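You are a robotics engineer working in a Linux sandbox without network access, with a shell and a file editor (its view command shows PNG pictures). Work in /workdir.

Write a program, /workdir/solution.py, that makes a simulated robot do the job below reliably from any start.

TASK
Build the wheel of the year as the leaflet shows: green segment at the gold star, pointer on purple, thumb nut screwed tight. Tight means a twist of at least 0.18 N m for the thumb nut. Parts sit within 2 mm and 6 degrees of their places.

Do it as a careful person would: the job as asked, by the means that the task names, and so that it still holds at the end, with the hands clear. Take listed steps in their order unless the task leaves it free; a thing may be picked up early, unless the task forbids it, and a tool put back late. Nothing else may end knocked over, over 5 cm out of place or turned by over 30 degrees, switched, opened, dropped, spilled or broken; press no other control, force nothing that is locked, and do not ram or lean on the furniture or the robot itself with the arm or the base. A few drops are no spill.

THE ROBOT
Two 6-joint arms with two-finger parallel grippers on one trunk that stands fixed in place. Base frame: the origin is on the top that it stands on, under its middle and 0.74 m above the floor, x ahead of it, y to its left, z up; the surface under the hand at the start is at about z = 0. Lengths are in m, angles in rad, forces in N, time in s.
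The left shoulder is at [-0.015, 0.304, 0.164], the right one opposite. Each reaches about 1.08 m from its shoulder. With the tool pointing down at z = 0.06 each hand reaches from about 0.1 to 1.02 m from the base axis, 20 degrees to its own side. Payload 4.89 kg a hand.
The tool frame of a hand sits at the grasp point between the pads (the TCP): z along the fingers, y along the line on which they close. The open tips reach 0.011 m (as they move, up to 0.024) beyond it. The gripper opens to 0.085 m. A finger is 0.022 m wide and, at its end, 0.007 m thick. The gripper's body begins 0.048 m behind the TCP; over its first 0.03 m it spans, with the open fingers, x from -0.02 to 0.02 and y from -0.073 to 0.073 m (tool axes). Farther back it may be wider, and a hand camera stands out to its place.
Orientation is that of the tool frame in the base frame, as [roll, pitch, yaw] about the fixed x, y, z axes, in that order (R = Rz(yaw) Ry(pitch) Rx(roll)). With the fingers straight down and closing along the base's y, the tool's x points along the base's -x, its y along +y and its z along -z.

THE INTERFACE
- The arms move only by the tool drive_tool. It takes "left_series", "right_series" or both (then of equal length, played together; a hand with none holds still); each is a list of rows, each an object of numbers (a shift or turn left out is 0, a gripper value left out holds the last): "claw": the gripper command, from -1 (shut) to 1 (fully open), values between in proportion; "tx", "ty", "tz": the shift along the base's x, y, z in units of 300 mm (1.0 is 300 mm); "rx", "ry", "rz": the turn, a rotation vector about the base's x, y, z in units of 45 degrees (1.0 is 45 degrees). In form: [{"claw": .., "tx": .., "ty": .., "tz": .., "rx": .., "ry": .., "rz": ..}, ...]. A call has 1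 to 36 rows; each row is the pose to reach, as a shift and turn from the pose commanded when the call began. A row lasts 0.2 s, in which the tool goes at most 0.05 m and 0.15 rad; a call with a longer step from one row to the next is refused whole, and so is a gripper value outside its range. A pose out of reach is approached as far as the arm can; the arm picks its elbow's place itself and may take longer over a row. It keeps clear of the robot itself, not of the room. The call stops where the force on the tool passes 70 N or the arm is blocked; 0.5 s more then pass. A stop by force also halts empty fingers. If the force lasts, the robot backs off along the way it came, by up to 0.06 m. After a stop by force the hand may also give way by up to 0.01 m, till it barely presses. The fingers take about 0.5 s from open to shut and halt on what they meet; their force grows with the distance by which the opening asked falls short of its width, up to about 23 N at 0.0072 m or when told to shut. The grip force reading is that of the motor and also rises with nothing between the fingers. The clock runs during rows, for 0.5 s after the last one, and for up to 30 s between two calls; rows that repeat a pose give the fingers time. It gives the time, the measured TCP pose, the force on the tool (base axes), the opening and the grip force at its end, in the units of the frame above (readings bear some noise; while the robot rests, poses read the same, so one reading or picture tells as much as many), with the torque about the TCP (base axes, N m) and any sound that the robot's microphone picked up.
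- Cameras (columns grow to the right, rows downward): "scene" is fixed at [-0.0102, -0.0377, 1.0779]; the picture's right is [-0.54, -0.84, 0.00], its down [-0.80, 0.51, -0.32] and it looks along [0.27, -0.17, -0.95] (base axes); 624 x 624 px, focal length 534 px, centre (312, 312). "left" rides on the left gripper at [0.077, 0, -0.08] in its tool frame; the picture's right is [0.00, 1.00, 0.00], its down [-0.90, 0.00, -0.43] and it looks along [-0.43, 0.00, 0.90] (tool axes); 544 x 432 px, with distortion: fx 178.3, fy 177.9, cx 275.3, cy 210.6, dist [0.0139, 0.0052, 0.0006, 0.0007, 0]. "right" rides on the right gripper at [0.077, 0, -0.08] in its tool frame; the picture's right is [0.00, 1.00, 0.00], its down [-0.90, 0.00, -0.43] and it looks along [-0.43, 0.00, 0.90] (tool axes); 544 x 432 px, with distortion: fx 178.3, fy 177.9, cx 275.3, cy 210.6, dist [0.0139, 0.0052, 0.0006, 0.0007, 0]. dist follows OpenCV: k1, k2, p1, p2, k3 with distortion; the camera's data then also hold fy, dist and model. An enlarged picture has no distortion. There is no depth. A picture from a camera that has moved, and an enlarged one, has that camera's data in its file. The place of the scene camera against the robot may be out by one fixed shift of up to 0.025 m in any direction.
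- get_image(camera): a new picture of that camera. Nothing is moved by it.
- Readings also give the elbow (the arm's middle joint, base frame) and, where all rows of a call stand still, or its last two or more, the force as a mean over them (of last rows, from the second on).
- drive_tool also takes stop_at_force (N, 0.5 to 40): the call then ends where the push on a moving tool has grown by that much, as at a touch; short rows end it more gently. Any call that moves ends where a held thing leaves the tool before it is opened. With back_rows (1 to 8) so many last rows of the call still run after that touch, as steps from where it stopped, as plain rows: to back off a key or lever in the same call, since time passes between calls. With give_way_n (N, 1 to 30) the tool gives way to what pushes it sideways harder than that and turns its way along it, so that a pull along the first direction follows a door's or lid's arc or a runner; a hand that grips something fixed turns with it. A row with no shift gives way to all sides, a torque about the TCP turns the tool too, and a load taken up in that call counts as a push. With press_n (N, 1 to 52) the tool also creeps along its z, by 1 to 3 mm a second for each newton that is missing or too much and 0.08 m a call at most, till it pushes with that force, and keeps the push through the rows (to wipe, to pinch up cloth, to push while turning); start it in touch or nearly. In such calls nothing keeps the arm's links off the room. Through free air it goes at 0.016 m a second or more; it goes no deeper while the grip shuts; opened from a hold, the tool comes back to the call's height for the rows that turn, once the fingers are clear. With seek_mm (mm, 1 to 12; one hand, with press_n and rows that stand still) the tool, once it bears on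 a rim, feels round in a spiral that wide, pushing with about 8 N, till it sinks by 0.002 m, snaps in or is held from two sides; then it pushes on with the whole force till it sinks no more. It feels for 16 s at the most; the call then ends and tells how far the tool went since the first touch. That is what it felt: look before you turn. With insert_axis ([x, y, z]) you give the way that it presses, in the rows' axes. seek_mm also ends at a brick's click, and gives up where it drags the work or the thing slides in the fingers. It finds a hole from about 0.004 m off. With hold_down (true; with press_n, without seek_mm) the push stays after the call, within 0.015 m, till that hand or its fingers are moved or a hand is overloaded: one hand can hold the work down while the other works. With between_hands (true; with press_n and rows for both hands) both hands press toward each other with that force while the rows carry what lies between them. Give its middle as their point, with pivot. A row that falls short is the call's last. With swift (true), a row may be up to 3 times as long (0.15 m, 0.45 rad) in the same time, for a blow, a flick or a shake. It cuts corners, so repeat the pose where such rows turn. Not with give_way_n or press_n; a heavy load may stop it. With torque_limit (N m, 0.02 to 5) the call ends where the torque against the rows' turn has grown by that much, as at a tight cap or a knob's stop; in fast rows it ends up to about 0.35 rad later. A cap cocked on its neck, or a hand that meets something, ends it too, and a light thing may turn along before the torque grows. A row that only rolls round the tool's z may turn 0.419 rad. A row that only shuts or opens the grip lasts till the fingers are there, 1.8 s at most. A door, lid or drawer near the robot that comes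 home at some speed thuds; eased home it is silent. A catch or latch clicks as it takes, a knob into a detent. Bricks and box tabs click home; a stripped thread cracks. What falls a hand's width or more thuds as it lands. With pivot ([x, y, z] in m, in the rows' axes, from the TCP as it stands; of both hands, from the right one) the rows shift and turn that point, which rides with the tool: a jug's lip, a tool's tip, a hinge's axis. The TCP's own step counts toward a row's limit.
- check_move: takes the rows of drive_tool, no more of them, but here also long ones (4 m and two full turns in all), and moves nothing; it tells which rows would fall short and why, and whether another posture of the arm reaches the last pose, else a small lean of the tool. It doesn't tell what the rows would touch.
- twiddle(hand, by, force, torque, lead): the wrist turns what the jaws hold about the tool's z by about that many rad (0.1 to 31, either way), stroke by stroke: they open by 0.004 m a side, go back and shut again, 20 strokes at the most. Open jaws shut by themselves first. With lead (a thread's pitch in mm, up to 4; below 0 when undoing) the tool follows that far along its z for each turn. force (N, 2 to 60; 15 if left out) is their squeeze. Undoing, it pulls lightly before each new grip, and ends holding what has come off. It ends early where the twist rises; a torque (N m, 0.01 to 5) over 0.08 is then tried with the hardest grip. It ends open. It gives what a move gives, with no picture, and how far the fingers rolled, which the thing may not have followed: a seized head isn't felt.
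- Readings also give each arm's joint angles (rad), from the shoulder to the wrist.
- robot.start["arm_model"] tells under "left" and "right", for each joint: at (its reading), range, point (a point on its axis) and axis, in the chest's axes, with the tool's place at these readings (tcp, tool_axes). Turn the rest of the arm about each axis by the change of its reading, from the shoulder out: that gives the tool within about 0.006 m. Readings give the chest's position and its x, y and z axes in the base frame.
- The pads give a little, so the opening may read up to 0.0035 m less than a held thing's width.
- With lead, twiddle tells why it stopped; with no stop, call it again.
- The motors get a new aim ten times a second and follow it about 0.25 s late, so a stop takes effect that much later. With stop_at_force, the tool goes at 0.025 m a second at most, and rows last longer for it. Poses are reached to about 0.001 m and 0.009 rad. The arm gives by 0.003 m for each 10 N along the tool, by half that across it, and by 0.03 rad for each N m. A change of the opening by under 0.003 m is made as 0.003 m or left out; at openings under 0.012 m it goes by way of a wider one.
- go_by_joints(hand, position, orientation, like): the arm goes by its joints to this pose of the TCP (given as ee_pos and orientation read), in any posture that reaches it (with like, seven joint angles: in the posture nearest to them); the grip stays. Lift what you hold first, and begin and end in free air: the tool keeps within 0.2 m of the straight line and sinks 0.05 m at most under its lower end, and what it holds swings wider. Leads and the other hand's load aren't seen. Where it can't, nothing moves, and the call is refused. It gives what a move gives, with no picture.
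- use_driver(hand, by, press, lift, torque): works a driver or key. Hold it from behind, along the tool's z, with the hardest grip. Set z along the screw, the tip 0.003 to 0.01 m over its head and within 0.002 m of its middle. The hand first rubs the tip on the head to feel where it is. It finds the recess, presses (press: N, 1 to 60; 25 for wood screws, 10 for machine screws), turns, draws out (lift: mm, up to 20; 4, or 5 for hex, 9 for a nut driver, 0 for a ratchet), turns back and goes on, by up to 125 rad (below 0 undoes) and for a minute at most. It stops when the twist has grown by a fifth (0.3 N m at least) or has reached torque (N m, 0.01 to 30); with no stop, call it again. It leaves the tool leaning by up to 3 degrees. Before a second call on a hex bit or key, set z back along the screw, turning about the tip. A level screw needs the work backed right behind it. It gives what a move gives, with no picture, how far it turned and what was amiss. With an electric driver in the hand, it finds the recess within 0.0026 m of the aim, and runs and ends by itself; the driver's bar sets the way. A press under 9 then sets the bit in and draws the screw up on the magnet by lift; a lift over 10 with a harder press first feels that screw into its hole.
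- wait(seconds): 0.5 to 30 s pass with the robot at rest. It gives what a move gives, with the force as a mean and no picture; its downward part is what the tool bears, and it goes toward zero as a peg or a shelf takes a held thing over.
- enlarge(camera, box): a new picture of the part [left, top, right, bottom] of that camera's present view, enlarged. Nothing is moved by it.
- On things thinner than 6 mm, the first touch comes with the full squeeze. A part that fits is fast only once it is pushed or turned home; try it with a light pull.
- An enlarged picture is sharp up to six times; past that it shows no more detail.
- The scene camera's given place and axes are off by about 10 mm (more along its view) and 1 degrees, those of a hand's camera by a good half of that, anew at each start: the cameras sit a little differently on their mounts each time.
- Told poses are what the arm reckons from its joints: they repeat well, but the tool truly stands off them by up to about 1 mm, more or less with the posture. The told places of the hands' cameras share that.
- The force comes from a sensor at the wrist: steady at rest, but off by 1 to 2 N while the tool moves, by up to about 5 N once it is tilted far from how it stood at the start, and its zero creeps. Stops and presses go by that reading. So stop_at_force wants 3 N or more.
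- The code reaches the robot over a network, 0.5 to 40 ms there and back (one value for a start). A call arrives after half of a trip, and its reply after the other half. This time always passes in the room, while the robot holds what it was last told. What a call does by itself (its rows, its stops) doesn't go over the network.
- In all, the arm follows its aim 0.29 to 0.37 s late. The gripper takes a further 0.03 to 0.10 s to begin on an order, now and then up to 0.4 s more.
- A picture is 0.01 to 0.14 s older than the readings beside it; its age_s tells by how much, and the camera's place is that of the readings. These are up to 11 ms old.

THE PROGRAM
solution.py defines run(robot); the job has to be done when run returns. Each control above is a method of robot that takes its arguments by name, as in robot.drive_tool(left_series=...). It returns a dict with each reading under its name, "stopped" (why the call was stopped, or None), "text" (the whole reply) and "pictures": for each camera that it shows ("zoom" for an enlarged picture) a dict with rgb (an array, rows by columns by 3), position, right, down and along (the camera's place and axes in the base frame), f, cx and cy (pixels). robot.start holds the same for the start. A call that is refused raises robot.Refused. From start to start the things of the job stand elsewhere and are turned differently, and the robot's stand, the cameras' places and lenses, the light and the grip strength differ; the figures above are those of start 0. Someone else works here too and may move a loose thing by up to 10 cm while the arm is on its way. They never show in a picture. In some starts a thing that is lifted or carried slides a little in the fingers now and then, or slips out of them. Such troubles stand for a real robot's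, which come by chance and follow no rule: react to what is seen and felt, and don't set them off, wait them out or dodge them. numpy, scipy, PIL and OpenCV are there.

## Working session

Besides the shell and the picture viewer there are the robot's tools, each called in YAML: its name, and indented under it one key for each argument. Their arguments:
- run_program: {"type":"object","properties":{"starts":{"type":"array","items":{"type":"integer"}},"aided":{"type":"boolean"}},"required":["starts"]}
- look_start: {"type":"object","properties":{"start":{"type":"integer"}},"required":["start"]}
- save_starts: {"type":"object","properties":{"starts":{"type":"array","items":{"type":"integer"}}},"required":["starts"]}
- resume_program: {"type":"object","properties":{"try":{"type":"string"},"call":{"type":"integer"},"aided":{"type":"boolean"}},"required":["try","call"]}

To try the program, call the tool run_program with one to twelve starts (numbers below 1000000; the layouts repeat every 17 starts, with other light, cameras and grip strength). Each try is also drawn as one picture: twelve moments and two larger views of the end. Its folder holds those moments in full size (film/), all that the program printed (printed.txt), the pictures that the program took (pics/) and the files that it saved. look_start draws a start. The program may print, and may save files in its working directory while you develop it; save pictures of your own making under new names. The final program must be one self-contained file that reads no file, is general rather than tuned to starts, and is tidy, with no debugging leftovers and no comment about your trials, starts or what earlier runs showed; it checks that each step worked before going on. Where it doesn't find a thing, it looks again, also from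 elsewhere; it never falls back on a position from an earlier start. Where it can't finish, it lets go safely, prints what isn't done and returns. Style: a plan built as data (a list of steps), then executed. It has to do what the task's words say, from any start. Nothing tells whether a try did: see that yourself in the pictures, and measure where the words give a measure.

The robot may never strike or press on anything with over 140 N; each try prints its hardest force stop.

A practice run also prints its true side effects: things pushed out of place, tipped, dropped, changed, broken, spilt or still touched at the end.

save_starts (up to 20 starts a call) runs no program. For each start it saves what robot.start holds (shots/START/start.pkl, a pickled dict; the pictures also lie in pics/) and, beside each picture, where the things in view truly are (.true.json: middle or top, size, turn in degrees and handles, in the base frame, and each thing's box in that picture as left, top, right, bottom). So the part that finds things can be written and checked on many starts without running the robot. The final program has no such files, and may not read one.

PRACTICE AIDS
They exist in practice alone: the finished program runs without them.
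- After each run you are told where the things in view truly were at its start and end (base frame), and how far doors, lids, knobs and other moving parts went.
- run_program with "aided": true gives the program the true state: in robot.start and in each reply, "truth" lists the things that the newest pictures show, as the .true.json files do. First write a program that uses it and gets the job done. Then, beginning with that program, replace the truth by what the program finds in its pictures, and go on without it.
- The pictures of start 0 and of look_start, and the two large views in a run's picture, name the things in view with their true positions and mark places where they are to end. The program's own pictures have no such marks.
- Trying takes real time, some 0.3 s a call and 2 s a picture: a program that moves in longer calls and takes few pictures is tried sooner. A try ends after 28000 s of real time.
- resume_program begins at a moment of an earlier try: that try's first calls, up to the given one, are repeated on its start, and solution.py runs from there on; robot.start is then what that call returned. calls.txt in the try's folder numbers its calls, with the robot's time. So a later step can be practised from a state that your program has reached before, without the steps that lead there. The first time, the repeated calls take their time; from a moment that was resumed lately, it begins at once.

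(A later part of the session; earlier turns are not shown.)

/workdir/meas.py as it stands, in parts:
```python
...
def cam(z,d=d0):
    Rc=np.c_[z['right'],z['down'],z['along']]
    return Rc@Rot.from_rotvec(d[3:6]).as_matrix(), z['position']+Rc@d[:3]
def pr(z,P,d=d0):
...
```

run_program:
  starts: [9]
  aided: true

```text
start 9: the program ran to its end; ended at 302 s after 145 calls; force stops 0; side effects: none; picture: runs/008_start9/film.png
truly, at the start (base frame, m): slate disc middle [0.34, -0.006, 0.027], turned -94.0 degrees; yule segment middle [0.147, -0.161, 0.008], turned -92.0 degrees; imbolc segment middle [0.33, 0.371, 0.008], turned -71.0 degrees; ostara segment middle [0.357, -0.32, 0.008], turned -73.0 degrees; beltane segment middle [0.246, 0.206, 0.008], turned 140.0 degrees; litha segment middle [0.392, 0.182, 0.008], turned -87.0 degrees; lammas segment middle [0.167, -0.278, 0.008], turned -123.0 degrees; mabon segment middle [0.116, 0.277, 0.008], turned 57.0 degrees; samhain segment middle [0.364, -0.211, 0.008], turned -81.0 degrees; pointer middle [0.51, 0.322, 0.005], turned -6.0 degrees; thumb nut middle [0.456, -0.242, 0.009], turned -59.0 degrees; leaflet middle [0.655, 0.049, 0.133], turned -93.0 degrees; glitter jar middle [0.51, -0.55, 0.026], turned -90.0 degrees; pigment bottle middle [0.45, -0.62, 0.061], turned -90.0 degrees
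truly, at the end (base frame, m): slate disc middle [0.34, -0.006, 0.027], turned -93.0 degrees; yule segment middle [0.147, -0.161, 0.008], turned -92.0 degrees; imbolc segment middle [0.33, 0.371, 0.008], turned -71.0 degrees; ostara segment middle [0.417, -0.011, 0.024], turned -93.0 degrees; beltane segment middle [0.246, 0.206, 0.008], turned 140.0 degrees; litha segment middle [0.392, 0.182, 0.008], turned -87.0 degrees; lammas segment middle [0.167, -0.278, 0.008], turned -123.0 degrees; samhain segment middle [0.397, 0.045, 0.024], turned -49.0 degrees; pointer middle [0.511, 0.325, 0.005], turned -4.0 degrees; thumb nut middle [0.34, -0.006, 0.052], turned 26.0 degrees; journal middle [0.39, 0.591, 0.009], turned -101.0 degrees; leaflet middle [0.655, 0.049, 0.133], turned -93.0 degrees
.0, 0, [0.0, 0.01])
over [0.3399, -0.006, 0.0851] [0.7, -0.3, 0.2] [0.03, 0.09, 0.01] 0.0 33.1 112.7 None []
   pointer ([0.511, 0.325, 0.005], -4.0, 0, [0.0, 0.01])
touch [0.3401, -0.006, 0.0779] [0.0, 0.2, 0.9] [-0.06, -0.05, 0.01] 0.0 32.7 114.0 stopped in row 4 (left hand): the force on the tool changed by as much as was asked; the commanded pose now lies on the row's line, as far along as the tool got ["stopped in row 4 (left hand): the force on the tool changed by as much as was asked; the commanded pose now lies on the row's line, as far along as the tool got"]
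   pointer ([0.511, 0.325, 0.005], -4.0, 0, [0.0, 0.01])
seek [0.3365, -0.0054, 0.0777] [0.2, -1.9, 7.8] [0.05, -0.06, -0.01] 0.0 32.5 131.3 None ['the left tool went since the first touch: [-0.0034, 0.0007, 0.0]']
   pointer ([0.511, 0.325, 0.005], -4.0, 0, [0.0, 0.01])
   pointer ([0.511, 0.325, 0.005], -4.0, 0, [0.0, 0.01])
down [0.456, -0.2419, 0.0255] [0.0, 0.5, -0.2] [-0.06, 0.01, 0.04] 0.0681 0.1 145.1 None []
shut [0.4559, -0.2418, 0.0256] [0.0, 0.3, -0.8] [-0.03, 0.01, 0.02] 0.0296 40.1 146.9 None []
lift [0.4559, -0.242, 0.0761] [-0.5, -0.3, -1.4] [0.03, -0.07, 0.01] 0.0296 40.7 148.2 None []
   thumb ([0.456, -0.242, 0.059], -60.0, 0, [0.05, 0.067])
over [0.3405, -0.006, 0.088] [-0.3, 0.0, -1.3] [0.0, -0.03, 0.02] 0.0296 39.9 153.7 None []
   thumb ([0.341, -0.006, 0.071], -60.0, 0, [0.062, 0.079])
touch [0.3396, -0.006, 0.0765] [-0.2, 0.1, 0.7] [0.01, -0.05, 0.0] 0.0296 40.0 155.3 stopped in row 5 (right hand): the force on the tool changed by as much as was asked; the commanded pose now lies on the row's line, as far along as the tool got ["stopped in row 5 (right hand): the force on the tool changed by as much as was asked; the commanded pose now lies on the row's line, as far along as the tool got"]
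   thumb ([0.34, -0.006, 0.059], -60.0, 0, [0.05, 0.067])
twiddle [0.3406, -0.0058, 0.0738] [-0.1, 0.1, -1.4] [-0.03, -0.01, 0.0] 0.0448 0.1 206.4 None ['fingers rolled: 12.008', 'strokes: 6']
   thumb ([0.34, -0.006, 0.057], -28.0, 0, [0.048, 0.065])
twiddle [0.3409, -0.0059, 0.071] [-0.3, -0.6, -0.8] [0.07, -0.04, 0.0] 0.0448 0.0 258.8 None ['fingers rolled: 12.008', 'strokes: 6']
   thumb ([0.34, -0.006, 0.054], 1.0, 0, [0.046, 0.063])
twiddle [0.3399, -0.0057, 0.0692] [0.0, -0.1, 0.1] [-0.01, 0.01, 0.01] 0.0448 0.0 300.7 None ['fingers rolled: 12.008', 'strokes: 5']
   thumb ([0.34, -0.006, 0.052], 26.0, 0, [0.043, 0.06])
   slate ([0.34, -0.006, 0.027], -93.0, 0, [0.0, 0.054])
```

```bash
cd /workdir; head -31 runs/008_start9/printed.txt | cut -c1-210; python3 -c "
import cv2,pickle,numpy as np
L=pickle.load(open('runs/008_start9/ex3.pkl','rb'))
print([(i,z['tag']) for i,z in enumerate(L) if z['box'] is None])
a=[cv2.resize(z['rgb'],(544,435)) for z in L]
def I(t,k): return [i for i,z in enumerate(L) if z['tag']==t][k]
sel=[I('over ostara',1),I('held samhain',0),I('held samhain',1),I('hover samhain',2),I('hover ostara',2),I('hover ostara',1),I('held thumb',1),I('hover nut',1),I('end',2)]
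a=[a[i] for i in sel]
cv2.imwrite('view/a.png',np.vstack([np.hstack(a[i:i+3]) for i in (0,3,6)])[:,:,::-1])
"
```

```text
down [0.3641, -0.2108, 0.0224] [-0.1, -0.7, -0.5] [0.09, -0.01, 0.01] 0.0681 0.1 45.1 None []
shut [0.3641, -0.2108, 0.0226] [-0.1, -0.3, -0.8] [0.05, -0.03, 0.01] 0.05 40.7 46.8 None []
lift [0.3641, -0.2106, 0.0731] [-0.1, -0.2, -1.8] [0.02, -0.02, -0.02] 0.05 40.4 48.1 None []
   samhain ([0.364, -0.211, 0.058], -81.0, 0, [0.05, 0.067])
over [0.398, 0.0445, 0.0602] [-0.4, -0.2, -1.0] [0.04, -0.06, 0.01] 0.05 41.0 53.7 None []
   samhain ([0.398, 0.044, 0.046], -49.0, 0, [0.037, 0.054])
touch [0.3978, 0.0454, 0.0386] [-0.3, 3.8, -1.9] [0.03, 0.05, 0.06] 0.05 40.7 55.7 stopped in row 6 (right hand): the force on the tool changed by as much as was asked; the commanded pose now lies on the row's 
   samhain ([0.398, 0.045, 0.024], -49.0, 0, [0.016, 0.032])
seek [0.3971, 0.0464, 0.0385] [-0.2, 0.3, 0.5] [0.02, -0.09, 0.02] 0.05 40.5 61.3 stopped in row 4 (right hand): it sank and bears again, or is held from two sides; the commanded pose is now the measured one ['
   samhain ([0.398, 0.046, 0.024], -49.0, 0, [0.016, 0.032])
open [0.3971, 0.0463, 0.0385] [-0.2, -0.2, -1.0] [0.06, -0.05, 0.0] 0.0622 0.1 62.8 None []
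   samhain ([0.398, 0.046, 0.024], -49.0, 0, [0.016, 0.032])
   slate ([0.34, -0.006, 0.027], -94.0, 0, [0.0, 0.054])
down [0.357, -0.3203, 0.0226] [-0.6, -0.5, 0.2] [0.07, -0.07, 0.02] 0.0681 0.1 71.6 None []
shut [0.357, -0.3203, 0.0228] [-0.7, -0.1, 0.4] [0.0, -0.11, 0.02] 0.05 40.7 73.5 None []
lift [0.3577, -0.32, 0.0727] [0.0, 0.5, -2.0] [-0.06, 0.01, 0.0] 0.05 40.9 74.7 None []
   ostara ([0.358, -0.32, 0.058], -73.0, 0, [0.05, 0.066])
over [0.417, -0.0113, 0.0598] [-0.4, -0.3, -1.2] [0.05, -0.05, 0.01] 0.05 40.4 80.8 None []
   ostara ([0.417, -0.012, 0.045], -94.0, 0, [0.037, 0.053])
touch [0.4174, -0.0111, 0.0495] [0.3, 0.6, -1.4] [0.12, 0.04, 0.02] 0.05 40.4 82.4 stopped in row 5 (right hand): the force on the tool changed by as much as was asked; the commanded pose now lies on the row's 
   ostara ([0.417, -0.011, 0.035], -94.0, 0, [0.026, 0.043])
seek [0.4173, -0.01, 0.0389] [-0.7, -0.5, 0.9] [0.04, -0.03, 0.03] 0.05 40.9 90.4 stopped in row 4 (right hand): it sank and bears again, or is held from two sides; the commanded pose is now the measured one ['
   ostara ([0.417, -0.01, 0.024], -93.0, 0, [0.016, 0.032])
open [0.4173, -0.01, 0.0389] [-0.5, -0.2, -0.2] [0.02, -0.05, 0.03] 0.0622 0.0 91.8 None []
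   ostara ([0.417, -0.01, 0.024], -93.0, 0, [0.016, 0.032])
   slate ([0.34, -0.006, 0.027], -94.0, 0, [0.0, 0.054])
down [0.5079, 0.2978, 0.0261] [-1.0, 0.0, 3.5] [0.07, 0.03, 0.06] 0.0684 0.6 103.8 None []
shut [0.5089, 0.2983, 0.0336] [-1.2, 0.8, 23.2] [-0.03, 0.22, 0.03] 0.0 31.2 105.8 None []
lift [0.5069, 0.2983, 0.0747] [-0.1, -0.3, -0.7] [0.05, -0.01, 0.0] 0.0 33.1 106.8 stopped in row 3 (left hand): the held thing left the tool; the commanded pose is now the measured one ['stopped in row 3 (left
   pointer ([0.511, 0.325, 0.005], -4.0, 0, [0.0, 0.01])
over [0.3399, -0.006, 0.0851] [0.7, -0.3, 0.2] [0.03, 0.09, 0.01] 0.0 33.1 112.7 None []
[(8, 'held samhain'), (11, 'hover samhain'), (14, 'placed samhain'), (19, 'held ostara'), (22, 'hover ostara'), (25, 'placed ostara'), (30, 'held pointer'), (33, 'hover pointer'), (36, 'placed pointer'), (41, 'held thumb'), (44, 'hover nut'), (47, 'on stud'), (50, 'tw'), (53, 'tw'), (56, 'tw'), (59, 'end')]
```

View /workdir/view/a.png

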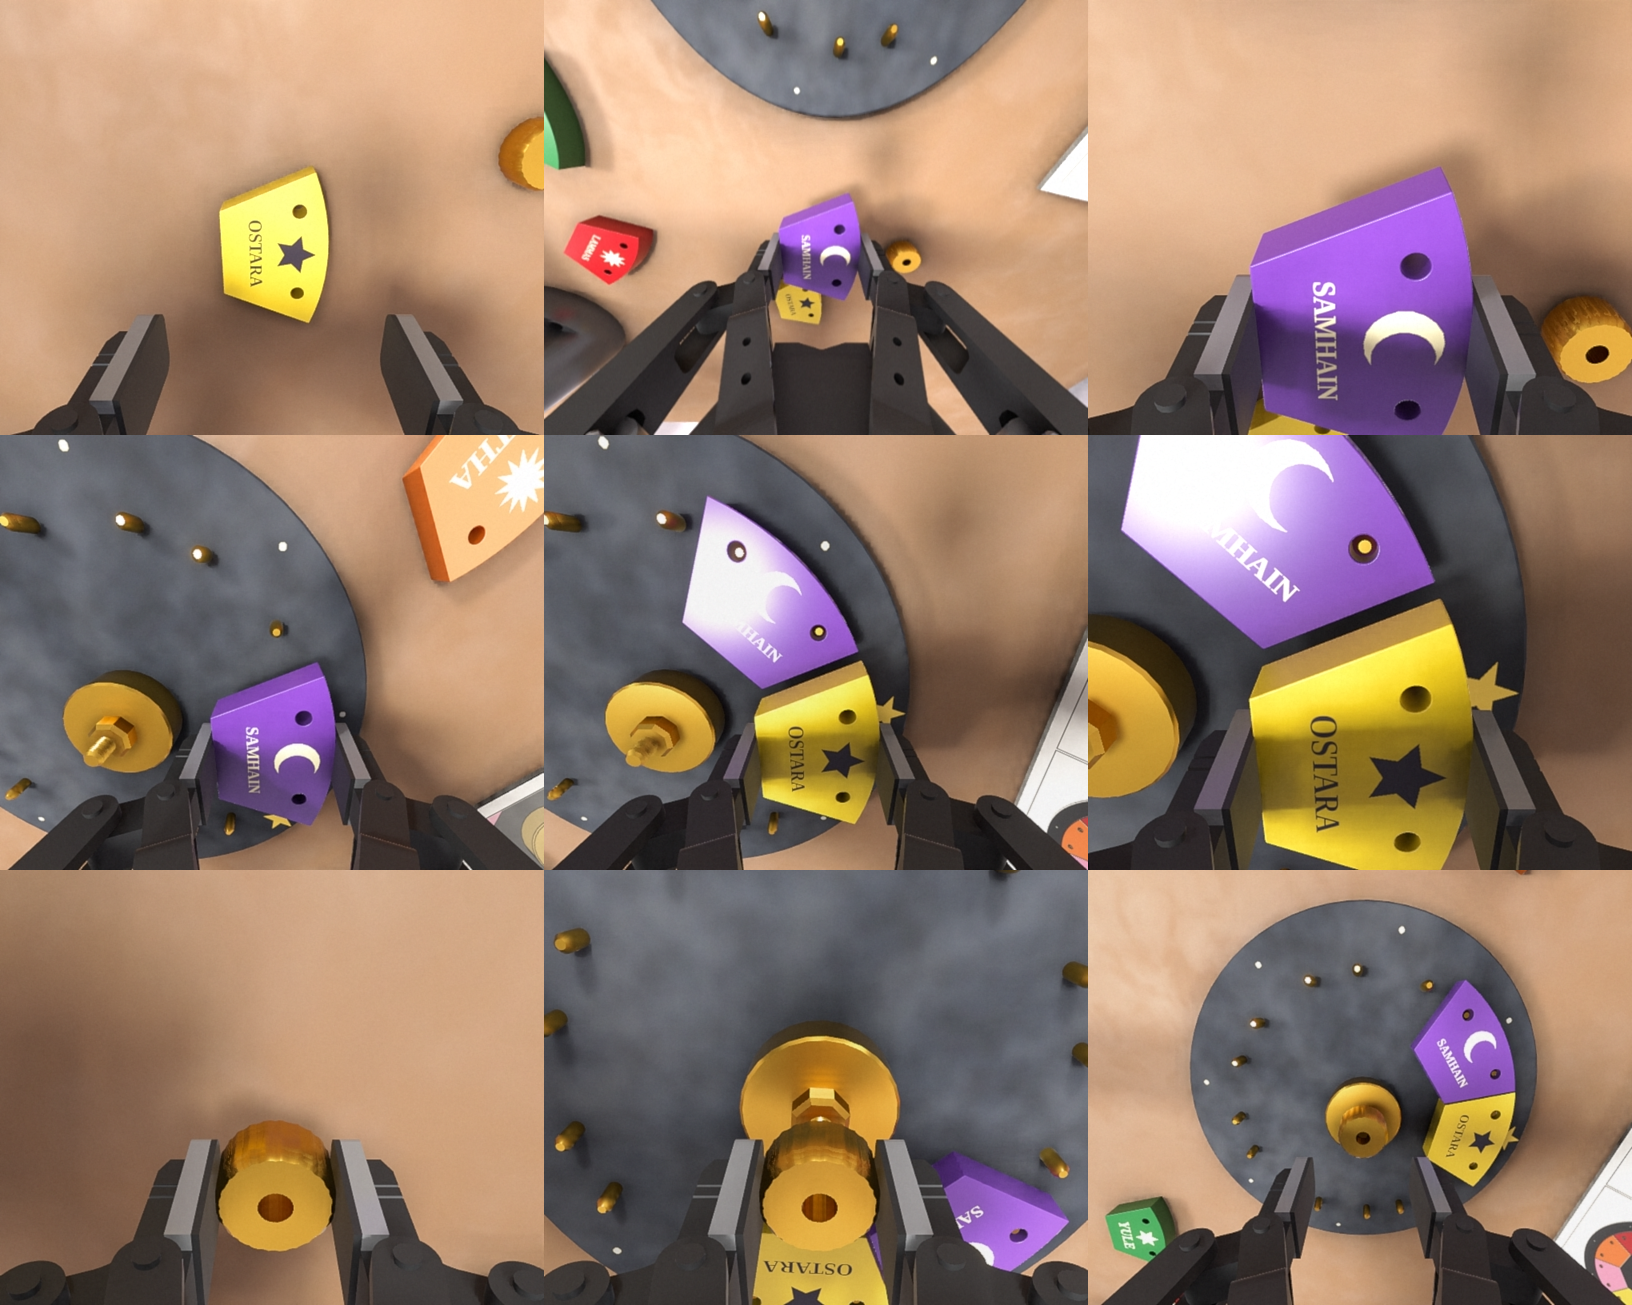

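```bash
mkdir -p /workdir/src; cd /workdir; cat > src/a_head.py <<'E'
"""Builds the wheel of the year: eight segments, the pointer and the thumb nut.

One arm works at a time while the other is parked behind its own base. Each hand camera is first
calibrated on the slate disc. Parts are found by their outlines, measured again in the fingers,
lined up with the disc in the same picture, set down under a force guard and then inspected.
"""
from dataclasses import dataclass
from itertools import product

import cv2
import numpy as np
from scipy import fft, ndimage
from scipy.optimize import least_squares, linear_sum_assignment
from scipy.spatial.transform import Rotation

# The wheel, clockwise from the gold star.
COLOURS = ("green", "white", "yellow", "pink", "orange", "red", "blue", "purple")

PLAN = [
    ("get_ready",),
    ("survey", "left"),
    ("survey", "right"),
    *[("mount", colour) for colour in COLOURS],
    ("mount", "pointer"),
    ("mount", "nut"),
    ("tighten",),
    ("inspect",),
]


class Setback(Exception):
    """A step went wrong, but may work on another attempt."""


# ---------------------------------------------------------------- poses (4 x 4 matrices)

def shift(x=0.0, y=0.0, z=0.0):
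    pose = np.eye(4)
    pose[:3, 3] = x, y, z
    return pose


def turn(x=0.0, y=0.0, z=0.0):
    pose = np.eye(4)
    pose[:3, :3] = Rotation.from_rotvec([x, y, z]).as_matrix()
    return pose


def nudge(vector):
    """The pose for three shifts and a rotation vector."""
    return shift(*vector[:3]) @ turn(*vector[3:])


def inverse(pose):
    return np.linalg.inv(pose)


def apply(pose, points):
    return np.asarray(points) @ pose[:3, :3].T + pose[:3, 3]


def rotation_between(start, end):
    """The rotation vector, in base axes, that takes one pose's attitude to another's."""
    return Rotation.from_matrix(end[:3, :3] @ start[:3, :3].T).as_rotvec()


def gap(a, b):
    """The level distance between two poses."""
    return np.linalg.norm(a[:2, 3] - b[:2, 3])


def tilt(pose):
    return np.arccos(np.clip(pose[2, 2], -1, 1))


def heading(pose):
    return np.arctan2(pose[1, 0], pose[0, 0])


def wrap(angle):
    return (angle + np.pi) % (2 * np.pi) - np.pi


def at_height(pose, z):
    return shift(z=z - pose[2, 3]) @ pose


DOWN = np.diag([-1.0, 1.0, -1.0, 1.0])
E
cat > src/b_shapes.py <<'E'


# ---------------------------------------------------------------- shapes of the things

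def circle(radius, x=0.0, y=0.0, count=16, start=0.0):
    angles = start + np.arange(count) * 2 * np.pi / count
    return np.c_[x + radius * np.cos(angles), y + radius * np.sin(angles)]


def edge(polygon, z, spacing=0.002, foot=False):
    """Points along an anticlockwise polygon, as rows of x, y, z, outward normal, foot flag."""
    rows = []
    for a, b in zip(polygon, np.roll(polygon, -1, axis=0)):
        length = np.linalg.norm(b - a)
        count = max(1, round(length / spacing))
        normal = (b[1] - a[1]) / length, (a[0] - b[0]) / length, 0.0
        rows += [(*(a + (b - a) * (i + 0.5) / count), z, *normal, foot) for i in range(count)]
    return np.array(rows)


@dataclass(eq=False)
class Shape:
    """A flat part: origin on its underside, gripped across its y axis."""
    outline: np.ndarray
    height: float
    edges: np.ndarray
    turns: np.ndarray

    @property
    def radius(self):
        return np.linalg.norm(self.outline, axis=1).max()

    @property
    def corners(self):
        return np.vstack([np.c_[self.outline, np.full(len(self.outline), z)] for z in (0, self.height)])


def prism(outline, height, marks, turns, top=None):
    edges = [edge(outline if top is None else top, height), edge(outline, 0.0, 0.004, foot=True)]
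    return Shape(outline, height, np.vstack(edges + [edge(mark, height) for mark in marks]), turns)


DISC_RADIUS, DISC_TOP, HUB_TOP, BOSS_TOP, STUD_TOP, PEG_TOP = 0.125, 0.016, 0.034, 0.0425, 0.054, 0.0283
SLOT_RADIUS, MARK_RADIUS, PEG_RADIAL, PEG_ACROSS = 0.077, 0.1127, 0.088, 0.021
SLOT_ANGLE = np.pi / 4
ALL_TURNS = np.radians(np.arange(0, 360, 5))


def segment_shape():
    arc = np.linspace(0.3865, -0.3865, 13)
    outline = np.vstack([[(-0.0210, 0.052), (0.0210, 0.052)], 0.102 * np.c_[np.sin(arc), np.cos(arc)]])
    holes = [circle(0.0034, x, PEG_RADIAL - SLOT_RADIUS) for x in (-PEG_ACROSS, PEG_ACROSS)]
    return prism(outline - (0, SLOT_RADIUS), 0.016, holes, ALL_TURNS)


def pointer_shape():
    arc = np.linspace(1.335, 2 * np.pi - 1.335, 21)
    outline = np.vstack([[(0.066, -0.002), (0.066, 0.002)], 0.0175 * np.c_[np.cos(arc), np.sin(arc)]])
    return prism(outline, 0.010, [circle(0.0102, count=8, start=np.pi / 8)], ALL_TURNS)


def nut_shape():
    return prism(circle(0.0148, count=32), 0.017, [circle(0.0042, count=24)], np.zeros(1),
                 top=circle(0.0134, count=32))


def disc_shape():
    spikes = np.tile([0.0108, 0.0043], 5)[:, None] * circle(1.0, count=10)
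    edges = [edge(circle(DISC_RADIUS, count=120), DISC_TOP - 0.001, 0.01),
             edge(circle(0.025, count=32), HUB_TOP - 0.001, 0.01),
             edge(spikes + (MARK_RADIUS, 0), DISC_TOP, 0.003)]
    for slot in range(8):
        frame = turn(z=slot * SLOT_ANGLE)
        if slot:
            edges.append(edge(circle(0.0018, *apply(frame, (MARK_RADIUS, 0, 0))[:2], count=12), DISC_TOP))
        for across in (-PEG_ACROSS, PEG_ACROSS):
            edges.append(edge(circle(0.0016, *apply(frame, (PEG_RADIAL, across, 0))[:2], count=8), PEG_TOP))
    return Shape(circle(DISC_RADIUS, count=32), DISC_TOP - 0.001, np.vstack(edges), np.zeros(1))


SEGMENT, POINTER, NUT, DISC = segment_shape(), pointer_shape(), nut_shape(), disc_shape()
SHAPES = {**dict.fromkeys(COLOURS, SEGMENT), "pointer": POINTER, "nut": NUT}

# Where each part belongs, in the disc's frame (x toward the star). The nut's place is the one
# where it drops to on the stud before it is turned.
SEATS = {colour: turn(z=-slot * SLOT_ANGLE) @ shift(SLOT_RADIUS, 0, DISC_TOP) @ turn(z=-np.pi / 2)
         for slot, colour in enumerate(COLOURS)}
SEATS["pointer"] = turn(z=-COLOURS.index("purple") * SLOT_ANGLE) @ shift(z=HUB_TOP)
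SEATS["nut"] = shift(z=0.050)


def finger_reach(opening):
    """How far the fingertips stand beyond the TCP; the fingers swing on links as they open."""
    return 0.057 * np.sqrt(1 - (opening / 0.114 - 0.094) ** 2) - 0.0327


def gripper_blocks(opening):
    """The corners, in the tool frame, of blocks that enclose the fingers and their links."""
    tip, inner = finger_reach(opening), opening / 2
    blocks = [list(product((-0.03, 0.03), (-0.04, 0.04), (-0.07, -0.05)))]
    for side in (-1, 1):
        pad = [(x, side * y, z) for x in (-0.0115, 0.0115)
               for y, z in ((inner, tip), (inner + 0.009, tip), (inner + 0.016, tip - 0.04), (inner, tip - 0.04))]
        links = [(x, side * y, z) for x in (-0.019, 0.019)
                 for y, z in ((inner - 0.002, tip - 0.04), (inner + 0.03, tip - 0.03), (0.078, -0.07), (0.005, -0.07))]
        blocks += [pad, links]
    return [np.array(block) for block in blocks]
E
cat > src/c_vision.py <<'E'


# ---------------------------------------------------------------- seeing

ON_TABLE = np.array([1e-2, 1e-2, 3e-4, 1e-3, 1e-3, 0.2])  # how far a fit may stray from its guess
FREE = np.array([1e-2, 1e-2, 1e-2, 0.2, 0.2, 0.2])


def told_camera(picture):
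    pose = shift(*picture["position"])
    pose[:3, :3] = Rotation.from_matrix(np.c_[picture["right"], picture["down"], picture["along"]]).as_matrix()
    return pose


class View:
    """An undistorted picture of a hand camera, with the parts that the gripper hides masked."""

    def __init__(self, picture, mount_error, tool, opening):
        self.told, self.tool = told_camera(picture), tool
        self.camera = self.told @ mount_error
        self.f, self.centre = picture["f"], np.array([picture["cx"], picture["cy"]]) - 0.5
        self.rgb = np.ascontiguousarray(picture["rgb"][..., :3])
        self.tone = np.log(self.rgb.astype(np.float32) + 30)
        self.clear = np.zeros(self.rgb.shape[:2], np.uint8)
        self.clear[3:-3, 3:-3] = 1
        for block in gripper_blocks(opening):
            self.hide(apply(tool, block))

    def project(self, points):
        local = apply(inverse(self.camera), points)
        return self.f * local[..., :2] / np.maximum(local[..., 2:], 1e-3) + self.centre

    def hide(self, corners):
        hull = cv2.convexHull(np.round(self.project(corners)).astype(np.int32))
        cv2.fillConvexPoly(self.clear, hull, 0)

    @staticmethod
    def pick(image, pixels):
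        pixels = np.clip(pixels, -9, 9999).astype(np.float32)
        grid = pixels.reshape(len(pixels), -1, 2)
        values = cv2.remap(image, grid, None, cv2.INTER_LINEAR, borderMode=cv2.BORDER_REPLICATE)
        return values.reshape(pixels.shape[:-1] + image.shape[2:])

    def sees(self, points):
        return self.pick(self.clear, self.project(points)) > 0

    def colours(self, points):
        """The colours at those of the points that are in sight."""
        return self.pick(self.rgb, self.project(points))[self.sees(points)].astype(float)

    def pixel_size(self, point):
        return max(apply(inverse(self.camera), point)[2], 0.02) / self.f

    def edges_near(self, pixels, normals, reach):
        """The offset to the nearest clear edge along each normal, in pixels, and its strength."""
        offsets = np.arange(-reach - 2, reach + 2.01, 0.5)
        line = pixels[:, None] + offsets[:, None] * normals[:, None]
        along = normals[:, None, ::-1] * (1, -1)
        profile = sum(self.pick(self.tone, line + side * along) for side in (-1, 0, 1)) / 3
        slope = 2 * np.linalg.norm(ndimage.gaussian_filter1d(profile, 1.6, axis=1, order=1), axis=2)
        before, middle, after = slope[:, 3:-5], slope[:, 4:-4], slope[:, 5:-3]
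        strength = middle ** 2 / (middle ** 2 + 0.05 ** 2) * (middle >= before) * (middle > after)
        merit = strength * middle ** 0.25 * np.exp(-0.5 * (offsets[4:-4] / (0.7 * reach)) ** 2)
        best = np.arange(len(pixels)), merit.argmax(axis=1)
        bend = np.minimum(before[best] - 2 * middle[best] + after[best], -1e-9)
        fraction = np.clip(0.5 * (before[best] - after[best]) / bend, -0.5, 0.5)
        return offsets[4:-4][best[1]] + 0.5 * fraction, strength[best]


def edge_terms(view, shape, pose, reach):
    """Linearised distances from a shape's visible edges to those in the picture."""
    points, normals = apply(pose, shape.edges[:, :3]), shape.edges[:, 3:6] @ pose[:3, :3].T
    sight = view.camera[:3, 3] - points
    facing = (sight * normals).sum(axis=1) / np.linalg.norm(sight, axis=1)
    keep = view.sees(points) & ((shape.edges[:, 6] == 0) | (facing > 0.15))
    if keep.sum() < 8:
        return np.zeros((0, 6)), np.zeros(0), np.zeros(0)
    points, pixels = points[keep], view.project(points[keep])
    along = view.project(points + 1e-4 * np.cross(pose[:3, 2], normals[keep])) - pixels
    across = along[:, ::-1] * (1, -1) / np.linalg.norm(along, axis=1, keepdims=True)
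    size = view.pixel_size(pose[:3, 3])
    offsets, strength = view.edges_near(pixels, across, max(reach / size, 1.5))
    moved = [view.project(apply(pose @ nudge(1e-5 * axis), shape.edges[keep, :3])) for axis in np.eye(6)]
    slopes = np.stack([((m - pixels) * across).sum(axis=1) / 1e-5 for m in moved], axis=1)
    return slopes * size, offsets * size, strength


def fit(views, shape, guess, leeway, reach=0.004):
    """Fits a shape's edges to the pictures. Gives its pose and the share of edges that match."""
    pose = guess
    fine = max(0.0003, 0.6 * min(view.pixel_size(guess[:3, 3]) for view in views))
    for scale in np.r_[np.geomspace(max(reach, 2 * fine), 2 * fine, 7), 2 * fine, 2 * fine]:
        slopes, offsets, strength = map(np.concatenate, zip(*(edge_terms(v, shape, pose, scale) for v in views)))
        if len(offsets) < 20:
            return guess, 0.0
        relative = inverse(guess) @ pose
        strayed = np.r_[relative[:3, 3], rotation_between(np.eye(4), relative)]
        stiffness = (0.3 * scale / leeway) ** 2
        step = np.zeros(6)
        for _ in range(4):
            weights = strength / (1 + ((offsets - slopes @ step) / (0.3 * scale)) ** 2) ** 2
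            step = np.linalg.solve((slopes.T * weights) @ slopes + np.diag(stiffness),
                                   slopes.T @ (weights * offsets) - stiffness * strayed)
        pose = pose @ nudge(step)
    return pose, float(np.mean((abs(offsets) < 1.3 * fine) & (strength > 0.3)))


def plane_grid(frame, half, step):
    axis = np.arange(-round(half / step), round(half / step) + 1) * step
    x, y = np.meshgrid(axis, axis, indexing="ij")
    return axis, apply(frame, np.stack([x, y, np.zeros_like(x)], axis=-1))


def candidates(view, shape, frame, half, count, turns=None):
    """The poses within a square on the frame's x-y plane where the shape's outline matches best."""
    turns = shape.turns if turns is None else turns
    step = np.clip(half / 100, 0.001, 0.0016)
    axis, points = plane_grid(frame @ shift(z=shape.height), half + shape.radius, step)
    blur = max(0.01, 0.4 * step / view.pixel_size(frame[:3, 3]))
    flat = view.pick(cv2.GaussianBlur(view.tone, (0, 0), blur), view.project(points))
    slope = (ndimage.gaussian_filter(flat, (1, 1, 0), order=(1, 0, 0))
             + 1j * ndimage.gaussian_filter(flat, (1, 1, 0), order=(0, 1, 0)))
    field = (slope ** 2).sum(axis=2) / ((abs(slope) ** 2).sum(axis=2) + 0.04 ** 2) * view.sees(points)
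    size = [fft.next_fast_len(len(axis))] * 2
    spectrum = fft.fft2(field.astype(np.complex64), size)
    top = shape.edges[shape.edges[:, 2] == shape.height]
    best, best_turn = np.zeros(field.shape), np.zeros(field.shape)
    for angle in turns:
        cells = np.round(apply(turn(z=angle), top[:, :3])[:, :2] / step).astype(int)
        kernel = np.zeros(size, np.complex64)
        np.add.at(kernel, tuple(cells.T), ((top[:, 3] + 1j * top[:, 4]) * np.exp(1j * angle)) ** 2 / len(top))
        score = fft.ifft2(spectrum * fft.fft2(kernel).conj()).real[:len(axis), :len(axis)]
        best_turn[score > best] = angle
        best = np.maximum(best, score)
    inside = abs(axis) <= half
    best *= np.outer(inside, inside) * (best == ndimage.maximum_filter(best, 9))
    order = np.argsort(-best, axis=None)[:count]
    return [frame @ shift(axis[i], axis[j]) @ turn(z=best_turn[i, j])
            for i, j in zip(*np.unravel_index(order, best.shape)) if best[i, j] > 0.3]
E
cat > vt.py <<'E'
import pickle,numpy as np,cv2,time
exec(''.join(open(f'/workdir/src/{n}.py').read() for n in ('a_head','b_shapes','c_vision')))
np.set_printoptions(precision=2,suppress=True,linewidth=160)
NOM=shift(0.0769,0,-0.0805)@turn(-0.3491,-0.3491,1.5421)
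def mk(z,err=np.eye(4),w=0.085): return View(z,err,told_camera(z)@inverse(NOM),w)
def draw(v,items=(),mask=True):
    im=v.rgb.copy()
    if mask: im[cv2.morphologyEx(v.clear,cv2.MORPH_GRADIENT,np.ones((2,2),np.uint8))>0]=(0,255,255)
    for sh,p in items:
        for u in v.project(apply(p,sh.edges[sh.edges[:,6]==0,:3])):
            if abs(u).max()<2000: cv2.circle(im,(int(round(u[0]*8)),int(round(u[1]*8))),6,(0,255,0),-1,cv2.LINE_AA,3)
    return cv2.resize(im,(544,435))
def sheet(ims,name='view/a.png',w=3):
    ims=list(ims)
    while len(ims)%w: ims.append(np.zeros_like(ims[0]))
    cv2.imwrite(name,np.vstack([np.hstack(ims[i:i+w]) for i in range(0,len(ims),w)])[:,:,::-1])
def v6(p): return np.r_[p[:3,3]*1000,np.degrees(Rotation.from_matrix(p[:3,:3]).as_euler('xyz'))]
E
cat > t1.py <<'E'
from vt import *
L=pickle.load(open('runs/008_start9/ex3.pkl','rb'))
errs={}
for h,idx in (('left',(0,1,2)),('right',(3,4,5))):
    V=[mk(L[i],w=.068) for i in idx]; Ps=[]
    for v in V:
        t=time.time(); c=candidates(v,DISC,shift(.3,0),0.15,1)[0]
        p,q=fit([v],DISC,c@turn(z=np.radians(-3)),FREE,0.006); print(v6(c),v6(p),q,time.time()-t); Ps.append(p)
    pts=DISC.corners
    def res(x):
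        D=shift(*x[6:8])@turn(z=x[8]); r=[]
        for v,p in zip(V,Ps):
            a=apply(inverse(v.told@nudge(x[:6]))@D,pts); b=apply(inverse(v.told)@p,pts)
            r.append(a[:,:2]/a[:,2:]-b[:,:2]/b[:,2:])
        return np.ravel(r)
    s=least_squares(res,[0]*6+[.34,0,0]); print(s.x*1000,np.std(s.fun)*270); errs[h]=nudge(s.x[:6])
pickle.dump(errs,open('err9.pkl','wb'))
ims=[]
for i,z in enumerate(L):
    if z['box'] is None: continue
    t=z['tag']; n=t.split()[-1]; sh={'samhain':SEGMENT,'ostara':SEGMENT,'pointer':POINTER,'thumb':NUT,'nut':NUT}.get(n)
    if t.startswith('over'):
        v=mk(z,errs[z['hand']],.068); c=candidates(v,sh,at_height(shift(*v.tool[:3,3]),0),0.04,3)
        R=[fit([v],sh,p,ON_TABLE) for p in c]; p,q=max(R,key=lambda r:r[1]); p2,q2=fit([v],sh,p,FREE,.001)
        print(i,t,v6(p),np.array([r[1] for r in R]),v6(p2),round(q2,2))
        if L[i+1]['tag']!=t: ims.append(draw(v,[(sh,p)]))
    if t.startswith(('held','hover')) and sh is not POINTER:
        v=mk(z,errs[z['hand']],.05 if sh is SEGMENT else .0296); g=v.tool@DOWN@shift(z=-.0228 if sh is SEGMENT else -.0256)
        p,q=fit([v],sh,g,FREE); print(i,t,v6(inverse(v.tool@DOWN)@p),round(q,2))
        it=[(sh,p)]
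        if t.startswith('hover'):
            v.hide(apply(p,sh.corners)); d,q=fit([v],DISC,shift(.34,-.006)@turn(z=np.radians(-3.6)),FREE*[1,1,.1,.02,.02,.1],0.002); print('      disc',v6(d),round(q,2)); it.append((DISC,d))
        if z['box'][0]==95 and t.startswith('hover') or i==9: ims.append(draw(v,it))
sheet(ims)
E
python3 t1.py
```

```text
[339.  -10.5   0.    0.    0.    0. ] [337.84 -10.62   2.26  -0.11  -0.21  -3.68] 0.95 0.06994080543518066
[345.  -10.5   0.    0.    0.    0. ] [343.88 -10.49   2.5    0.06  -0.34  -3.7 ] 0.8962536023054755 0.050832271575927734
[336.  -6.   0.   0.   0.   0.] [335.25  -4.59   2.5   -0.03   0.06  -3.68] 0.9331550802139037 0.049895524978637695
[   9.64    3.18    4.11    2.15  -53.77  120.23  340.95   -5.75 -196.04] 0.1111750458279883
[337.5  -4.5   0.    0.    0.    0. ] [337.44  -4.47  -2.52  -0.05  -0.09  -3.7 ] 0.9036458333333334 0.04692220687866211
[339.  -9.   0.   0.   0.   0.] [338.32  -7.19  -2.66  -0.18  -0.25  -3.7 ] 0.8607954545454546 0.04955554008483887
[340.5  -1.5   0.    0.    0.    0. ] [339.77  -2.63  -2.63   0.19  -0.1   -3.7 ] 0.8912466843501327 0.04821014404296875
[ -5.5    3.46  -1.21  -0.86  43.5  -87.89 339.95  -5.16  33.47] 0.12507688067107406
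6 over samhain [ 366.04 -210.43    0.23    0.01   -0.04  -75.42] [0.98 0.24] [ 366.17 -210.66   -0.09    0.2    -0.58  -75.44] 0.96
7 over samhain [ 365.78 -210.18    0.36    0.01   -0.04  -75.43] [0.99 0.19 0.25] [ 365.9  -210.36    0.14    0.24   -0.49  -75.42] 0.98
9 held samhain [  1.01   2.76 -22.98  -0.5   -0.92   5.25] 0.99
10 held samhain [  1.17   2.85 -23.43  -0.48  -1.23   5.14] 0.88
12 hover samhain [  0.93   2.93 -22.99  -0.1   -0.87   5.38] 0.99
      disc [341.84  -6.33  -0.28  -0.04   0.08  -2.79] 0.27
13 hover samhain [  1.05   2.84 -23.21  -0.67  -1.32   5.19] 0.88
      disc [339.99  -5.95   0.22   0.11   0.03  -3.62] 0.12
17 over ostara [ 359.33 -318.59    0.2     0.     -0.04  -67.41] [0.97] [ 359.43 -318.82   -0.1    -0.05   -0.58  -67.45] 1.0
18 over ostara [ 359.4  -318.71    0.34    0.01   -0.04  -67.38] [0.96] [ 359.53 -318.92    0.06    0.09   -0.6   -67.43] 1.0
20 held ostara [  0.45   2.91 -23.5    0.05  -0.59   5.51] 0.99
21 held ostara [  0.64   2.88 -23.83  -0.45  -1.01   5.41] 0.9
23 hover ostara [  0.3    2.76 -23.26  -0.07  -0.21   5.58] 0.98
      disc [341.11  -7.52   0.34  -0.01   0.02  -2.71] 0.32
24 hover ostara [  0.19   2.71 -23.12  -0.4   -0.36   5.42] 0.98
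      disc [340.36  -5.8   -0.33  -0.06   0.11  -3.61] 0.16
28 over pointer [507.5  294.07   0.43  -0.02  -0.    76.37] [0.81] [507.99 293.92   0.51  -2.48   0.23  76.37] 0.89
29 over pointer [507.44 294.04   0.55  -0.02  -0.    76.53] [0.86] [508.27 293.86  -0.14  -3.44  -0.15  76.55] 0.87
39 over thumb [ 455.83 -239.78    0.05   -0.     -0.     -0.  ] [0.92 0.17] [ 456.5  -239.85   -0.5    -0.28   -1.56    0.  ] 1.0
40 over thumb [ 455.9  -239.61    0.01   -0.     -0.     -0.  ] [0.95 0.18] [ 456.59 -239.59   -0.65   -0.01   -1.46   -0.  ] 1.0
42 held thumb [  1.69   2.7  -26.64   0.08  -1.55  -0.  ] 0.97
43 held thumb [  2.13   2.65 -27.03  -0.29  -1.86   0.  ] 0.88
45 hover nut [  1.71   2.74 -26.69   0.05  -1.46  -0.  ] 0.97
      disc [340.07  -6.58   0.    -0.02  -0.03  -3.38] 0.11
46 hover nut [  1.8    2.83 -26.98   0.47  -0.89  -0.  ] 0.85
      disc [339.8   -6.35   0.91   0.15  -0.08  -3.43] 0.12
```

View /workdir/view/a.png

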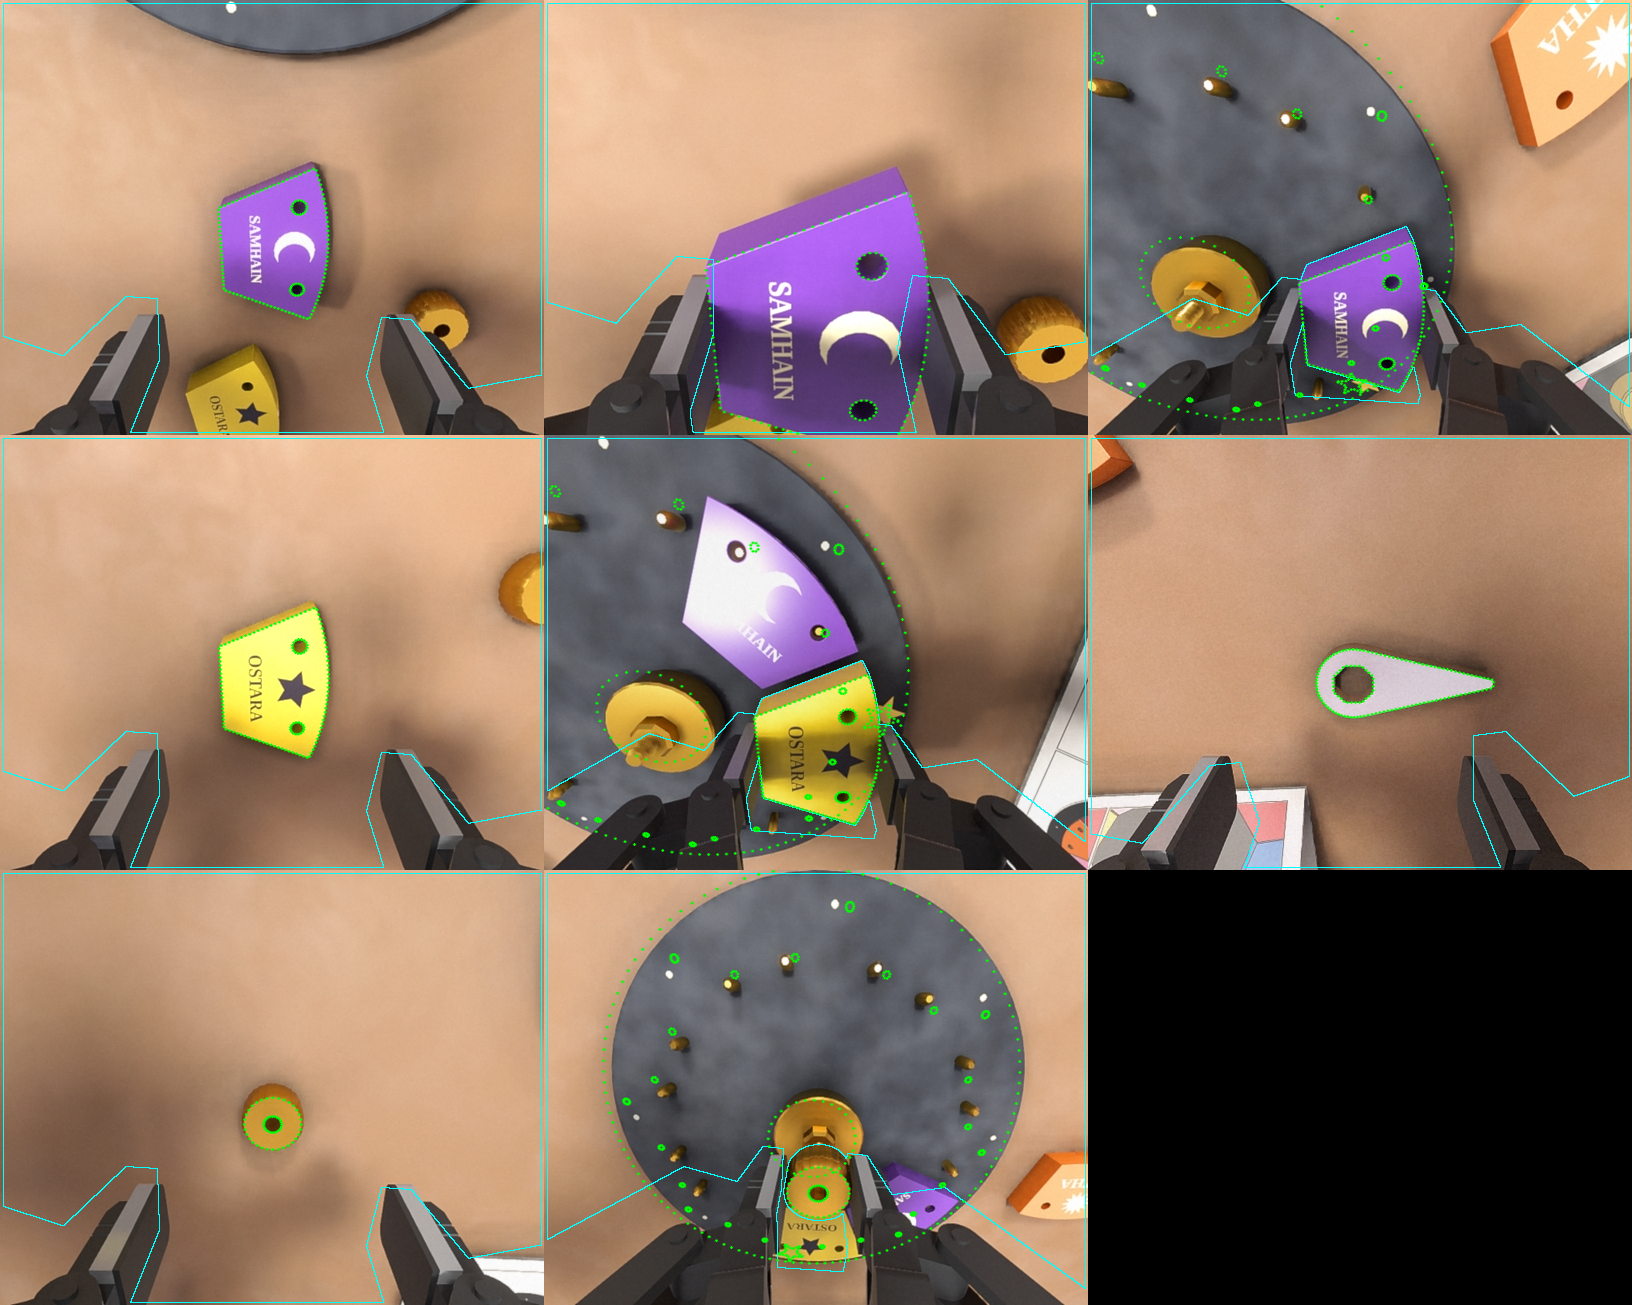

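```bash
cd /workdir; sed -i 's|return np.ravel(r)|return np.r_[np.ravel(r),x[3:6]*0.3]|' t1.py; python3 t1.py | tail -32
```

```text
[336.  -6.   0.   0.   0.   0.] [335.25  -4.59   2.5   -0.03   0.06  -3.68] 0.9331550802139037 0.05374574661254883
[  3.94   2.48   3.76   2.91   2.63   3.   340.88  -5.77 -65.94] 0.1269067268156999
[337.5  -4.5   0.    0.    0.    0. ] [337.44  -4.47  -2.52  -0.05  -0.09  -3.7 ] 0.9036458333333334 0.04689192771911621
[339.  -9.   0.   0.   0.   0.] [338.32  -7.19  -2.66  -0.18  -0.25  -3.7 ] 0.8607954545454546 0.04949378967285156
[340.5  -1.5   0.    0.    0.    0. ] [339.77  -2.63  -2.63   0.19  -0.1   -3.7 ] 0.8912466843501327 0.04925894737243652
[ -1.18   3.12  -1.35  -1.29   1.8    0.01 340.07  -5.19 -63.82] 0.12990275092136006
6 over samhain [ 363.19 -211.      0.25    0.01   -0.04  -80.99] [0.98 0.33 0.24] [ 363.3  -211.24   -0.08    0.22   -0.59  -81.01] 0.96
7 over samhain [ 363.03 -210.76    0.38    0.01   -0.04  -81.  ] [0.99 0.19 0.25] [ 363.14 -210.95    0.16    0.26   -0.51  -81.  ] 0.98
9 held samhain [  1.15  -0.29 -23.    -0.55  -0.92  -0.36] 1.0
10 held samhain [  1.14  -0.36 -23.06  -0.8   -1.22  -0.5 ] 0.93
12 hover samhain [  0.96  -0.11 -22.85  -0.04  -0.77  -0.21] 1.0
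      disc [339.54  -5.29  -0.52   0.06  -0.07  -3.74] 0.87
13 hover samhain [  1.18  -0.11 -23.17  -0.53  -1.35  -0.31] 0.9
      disc [339.48  -5.32   0.02  -0.05  -0.02  -3.68] 0.79
17 over ostara [ 356.59 -319.63    0.19    0.     -0.04  -72.98] [0.96] [ 356.67 -319.85   -0.1    -0.03   -0.56  -73.02] 1.0
18 over ostara [ 356.63 -319.75    0.34    0.01   -0.04  -72.96] [0.95 0.27] [ 356.73 -319.97    0.06    0.08   -0.59  -73.01] 1.0
20 held ostara [  0.44  -0.09 -23.31   0.1   -0.41  -0.08] 0.99
21 held ostara [ -0.01  -0.25 -22.99  -0.21  -0.08  -0.01] 0.95
23 hover ostara [  0.4   -0.18 -23.22  -0.02  -0.2    0.03] 0.99
      disc [339.51  -4.86  -0.63   0.01  -0.04  -3.75] 0.89
24 hover ostara [  0.27  -0.22 -23.05  -0.31  -0.33  -0.13] 1.0
      disc [339.09  -5.49  -0.93  -0.56   0.03  -3.54] 0.65
28 over pointer [508.17 297.77   0.43  -0.02  -0.    83.81] [0.81] [508.68 297.69   0.49  -2.46   0.21  83.83] 0.89
29 over pointer [507.98 297.92   0.56  -0.02  -0.    83.95] [0.88] [508.84 297.84  -0.19  -3.33  -0.18  84.  ] 0.87
39 over thumb [ 455.99 -242.67   -0.02   -0.     -0.      0.  ] [0.92 0.17] [ 456.53 -242.69   -0.5    -0.11   -1.22    0.  ] 0.97
40 over thumb [ 456.02 -242.59   -0.07   -0.     -0.      0.  ] [0.92 0.19] [ 456.67 -242.61   -0.85   -0.12   -1.09    0.  ] 0.97
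42 held thumb [  1.43  -0.3  -26.25  -0.03  -1.33  -0.  ] 1.0
43 held thumb [  1.96  -0.31 -26.88   0.04  -1.3   -0.  ] 0.93
45 hover nut [  1.47  -0.24 -26.24   0.13  -1.49  -0.  ] 0.98
      disc [339.8   -5.44   0.44   0.08  -0.23  -3.64] 0.83
46 hover nut [  1.82  -0.19 -26.89   0.6   -0.77  -0.  ] 0.89
      disc [339.95  -5.42   0.01   0.01  -0.29  -3.68] 0.78
```

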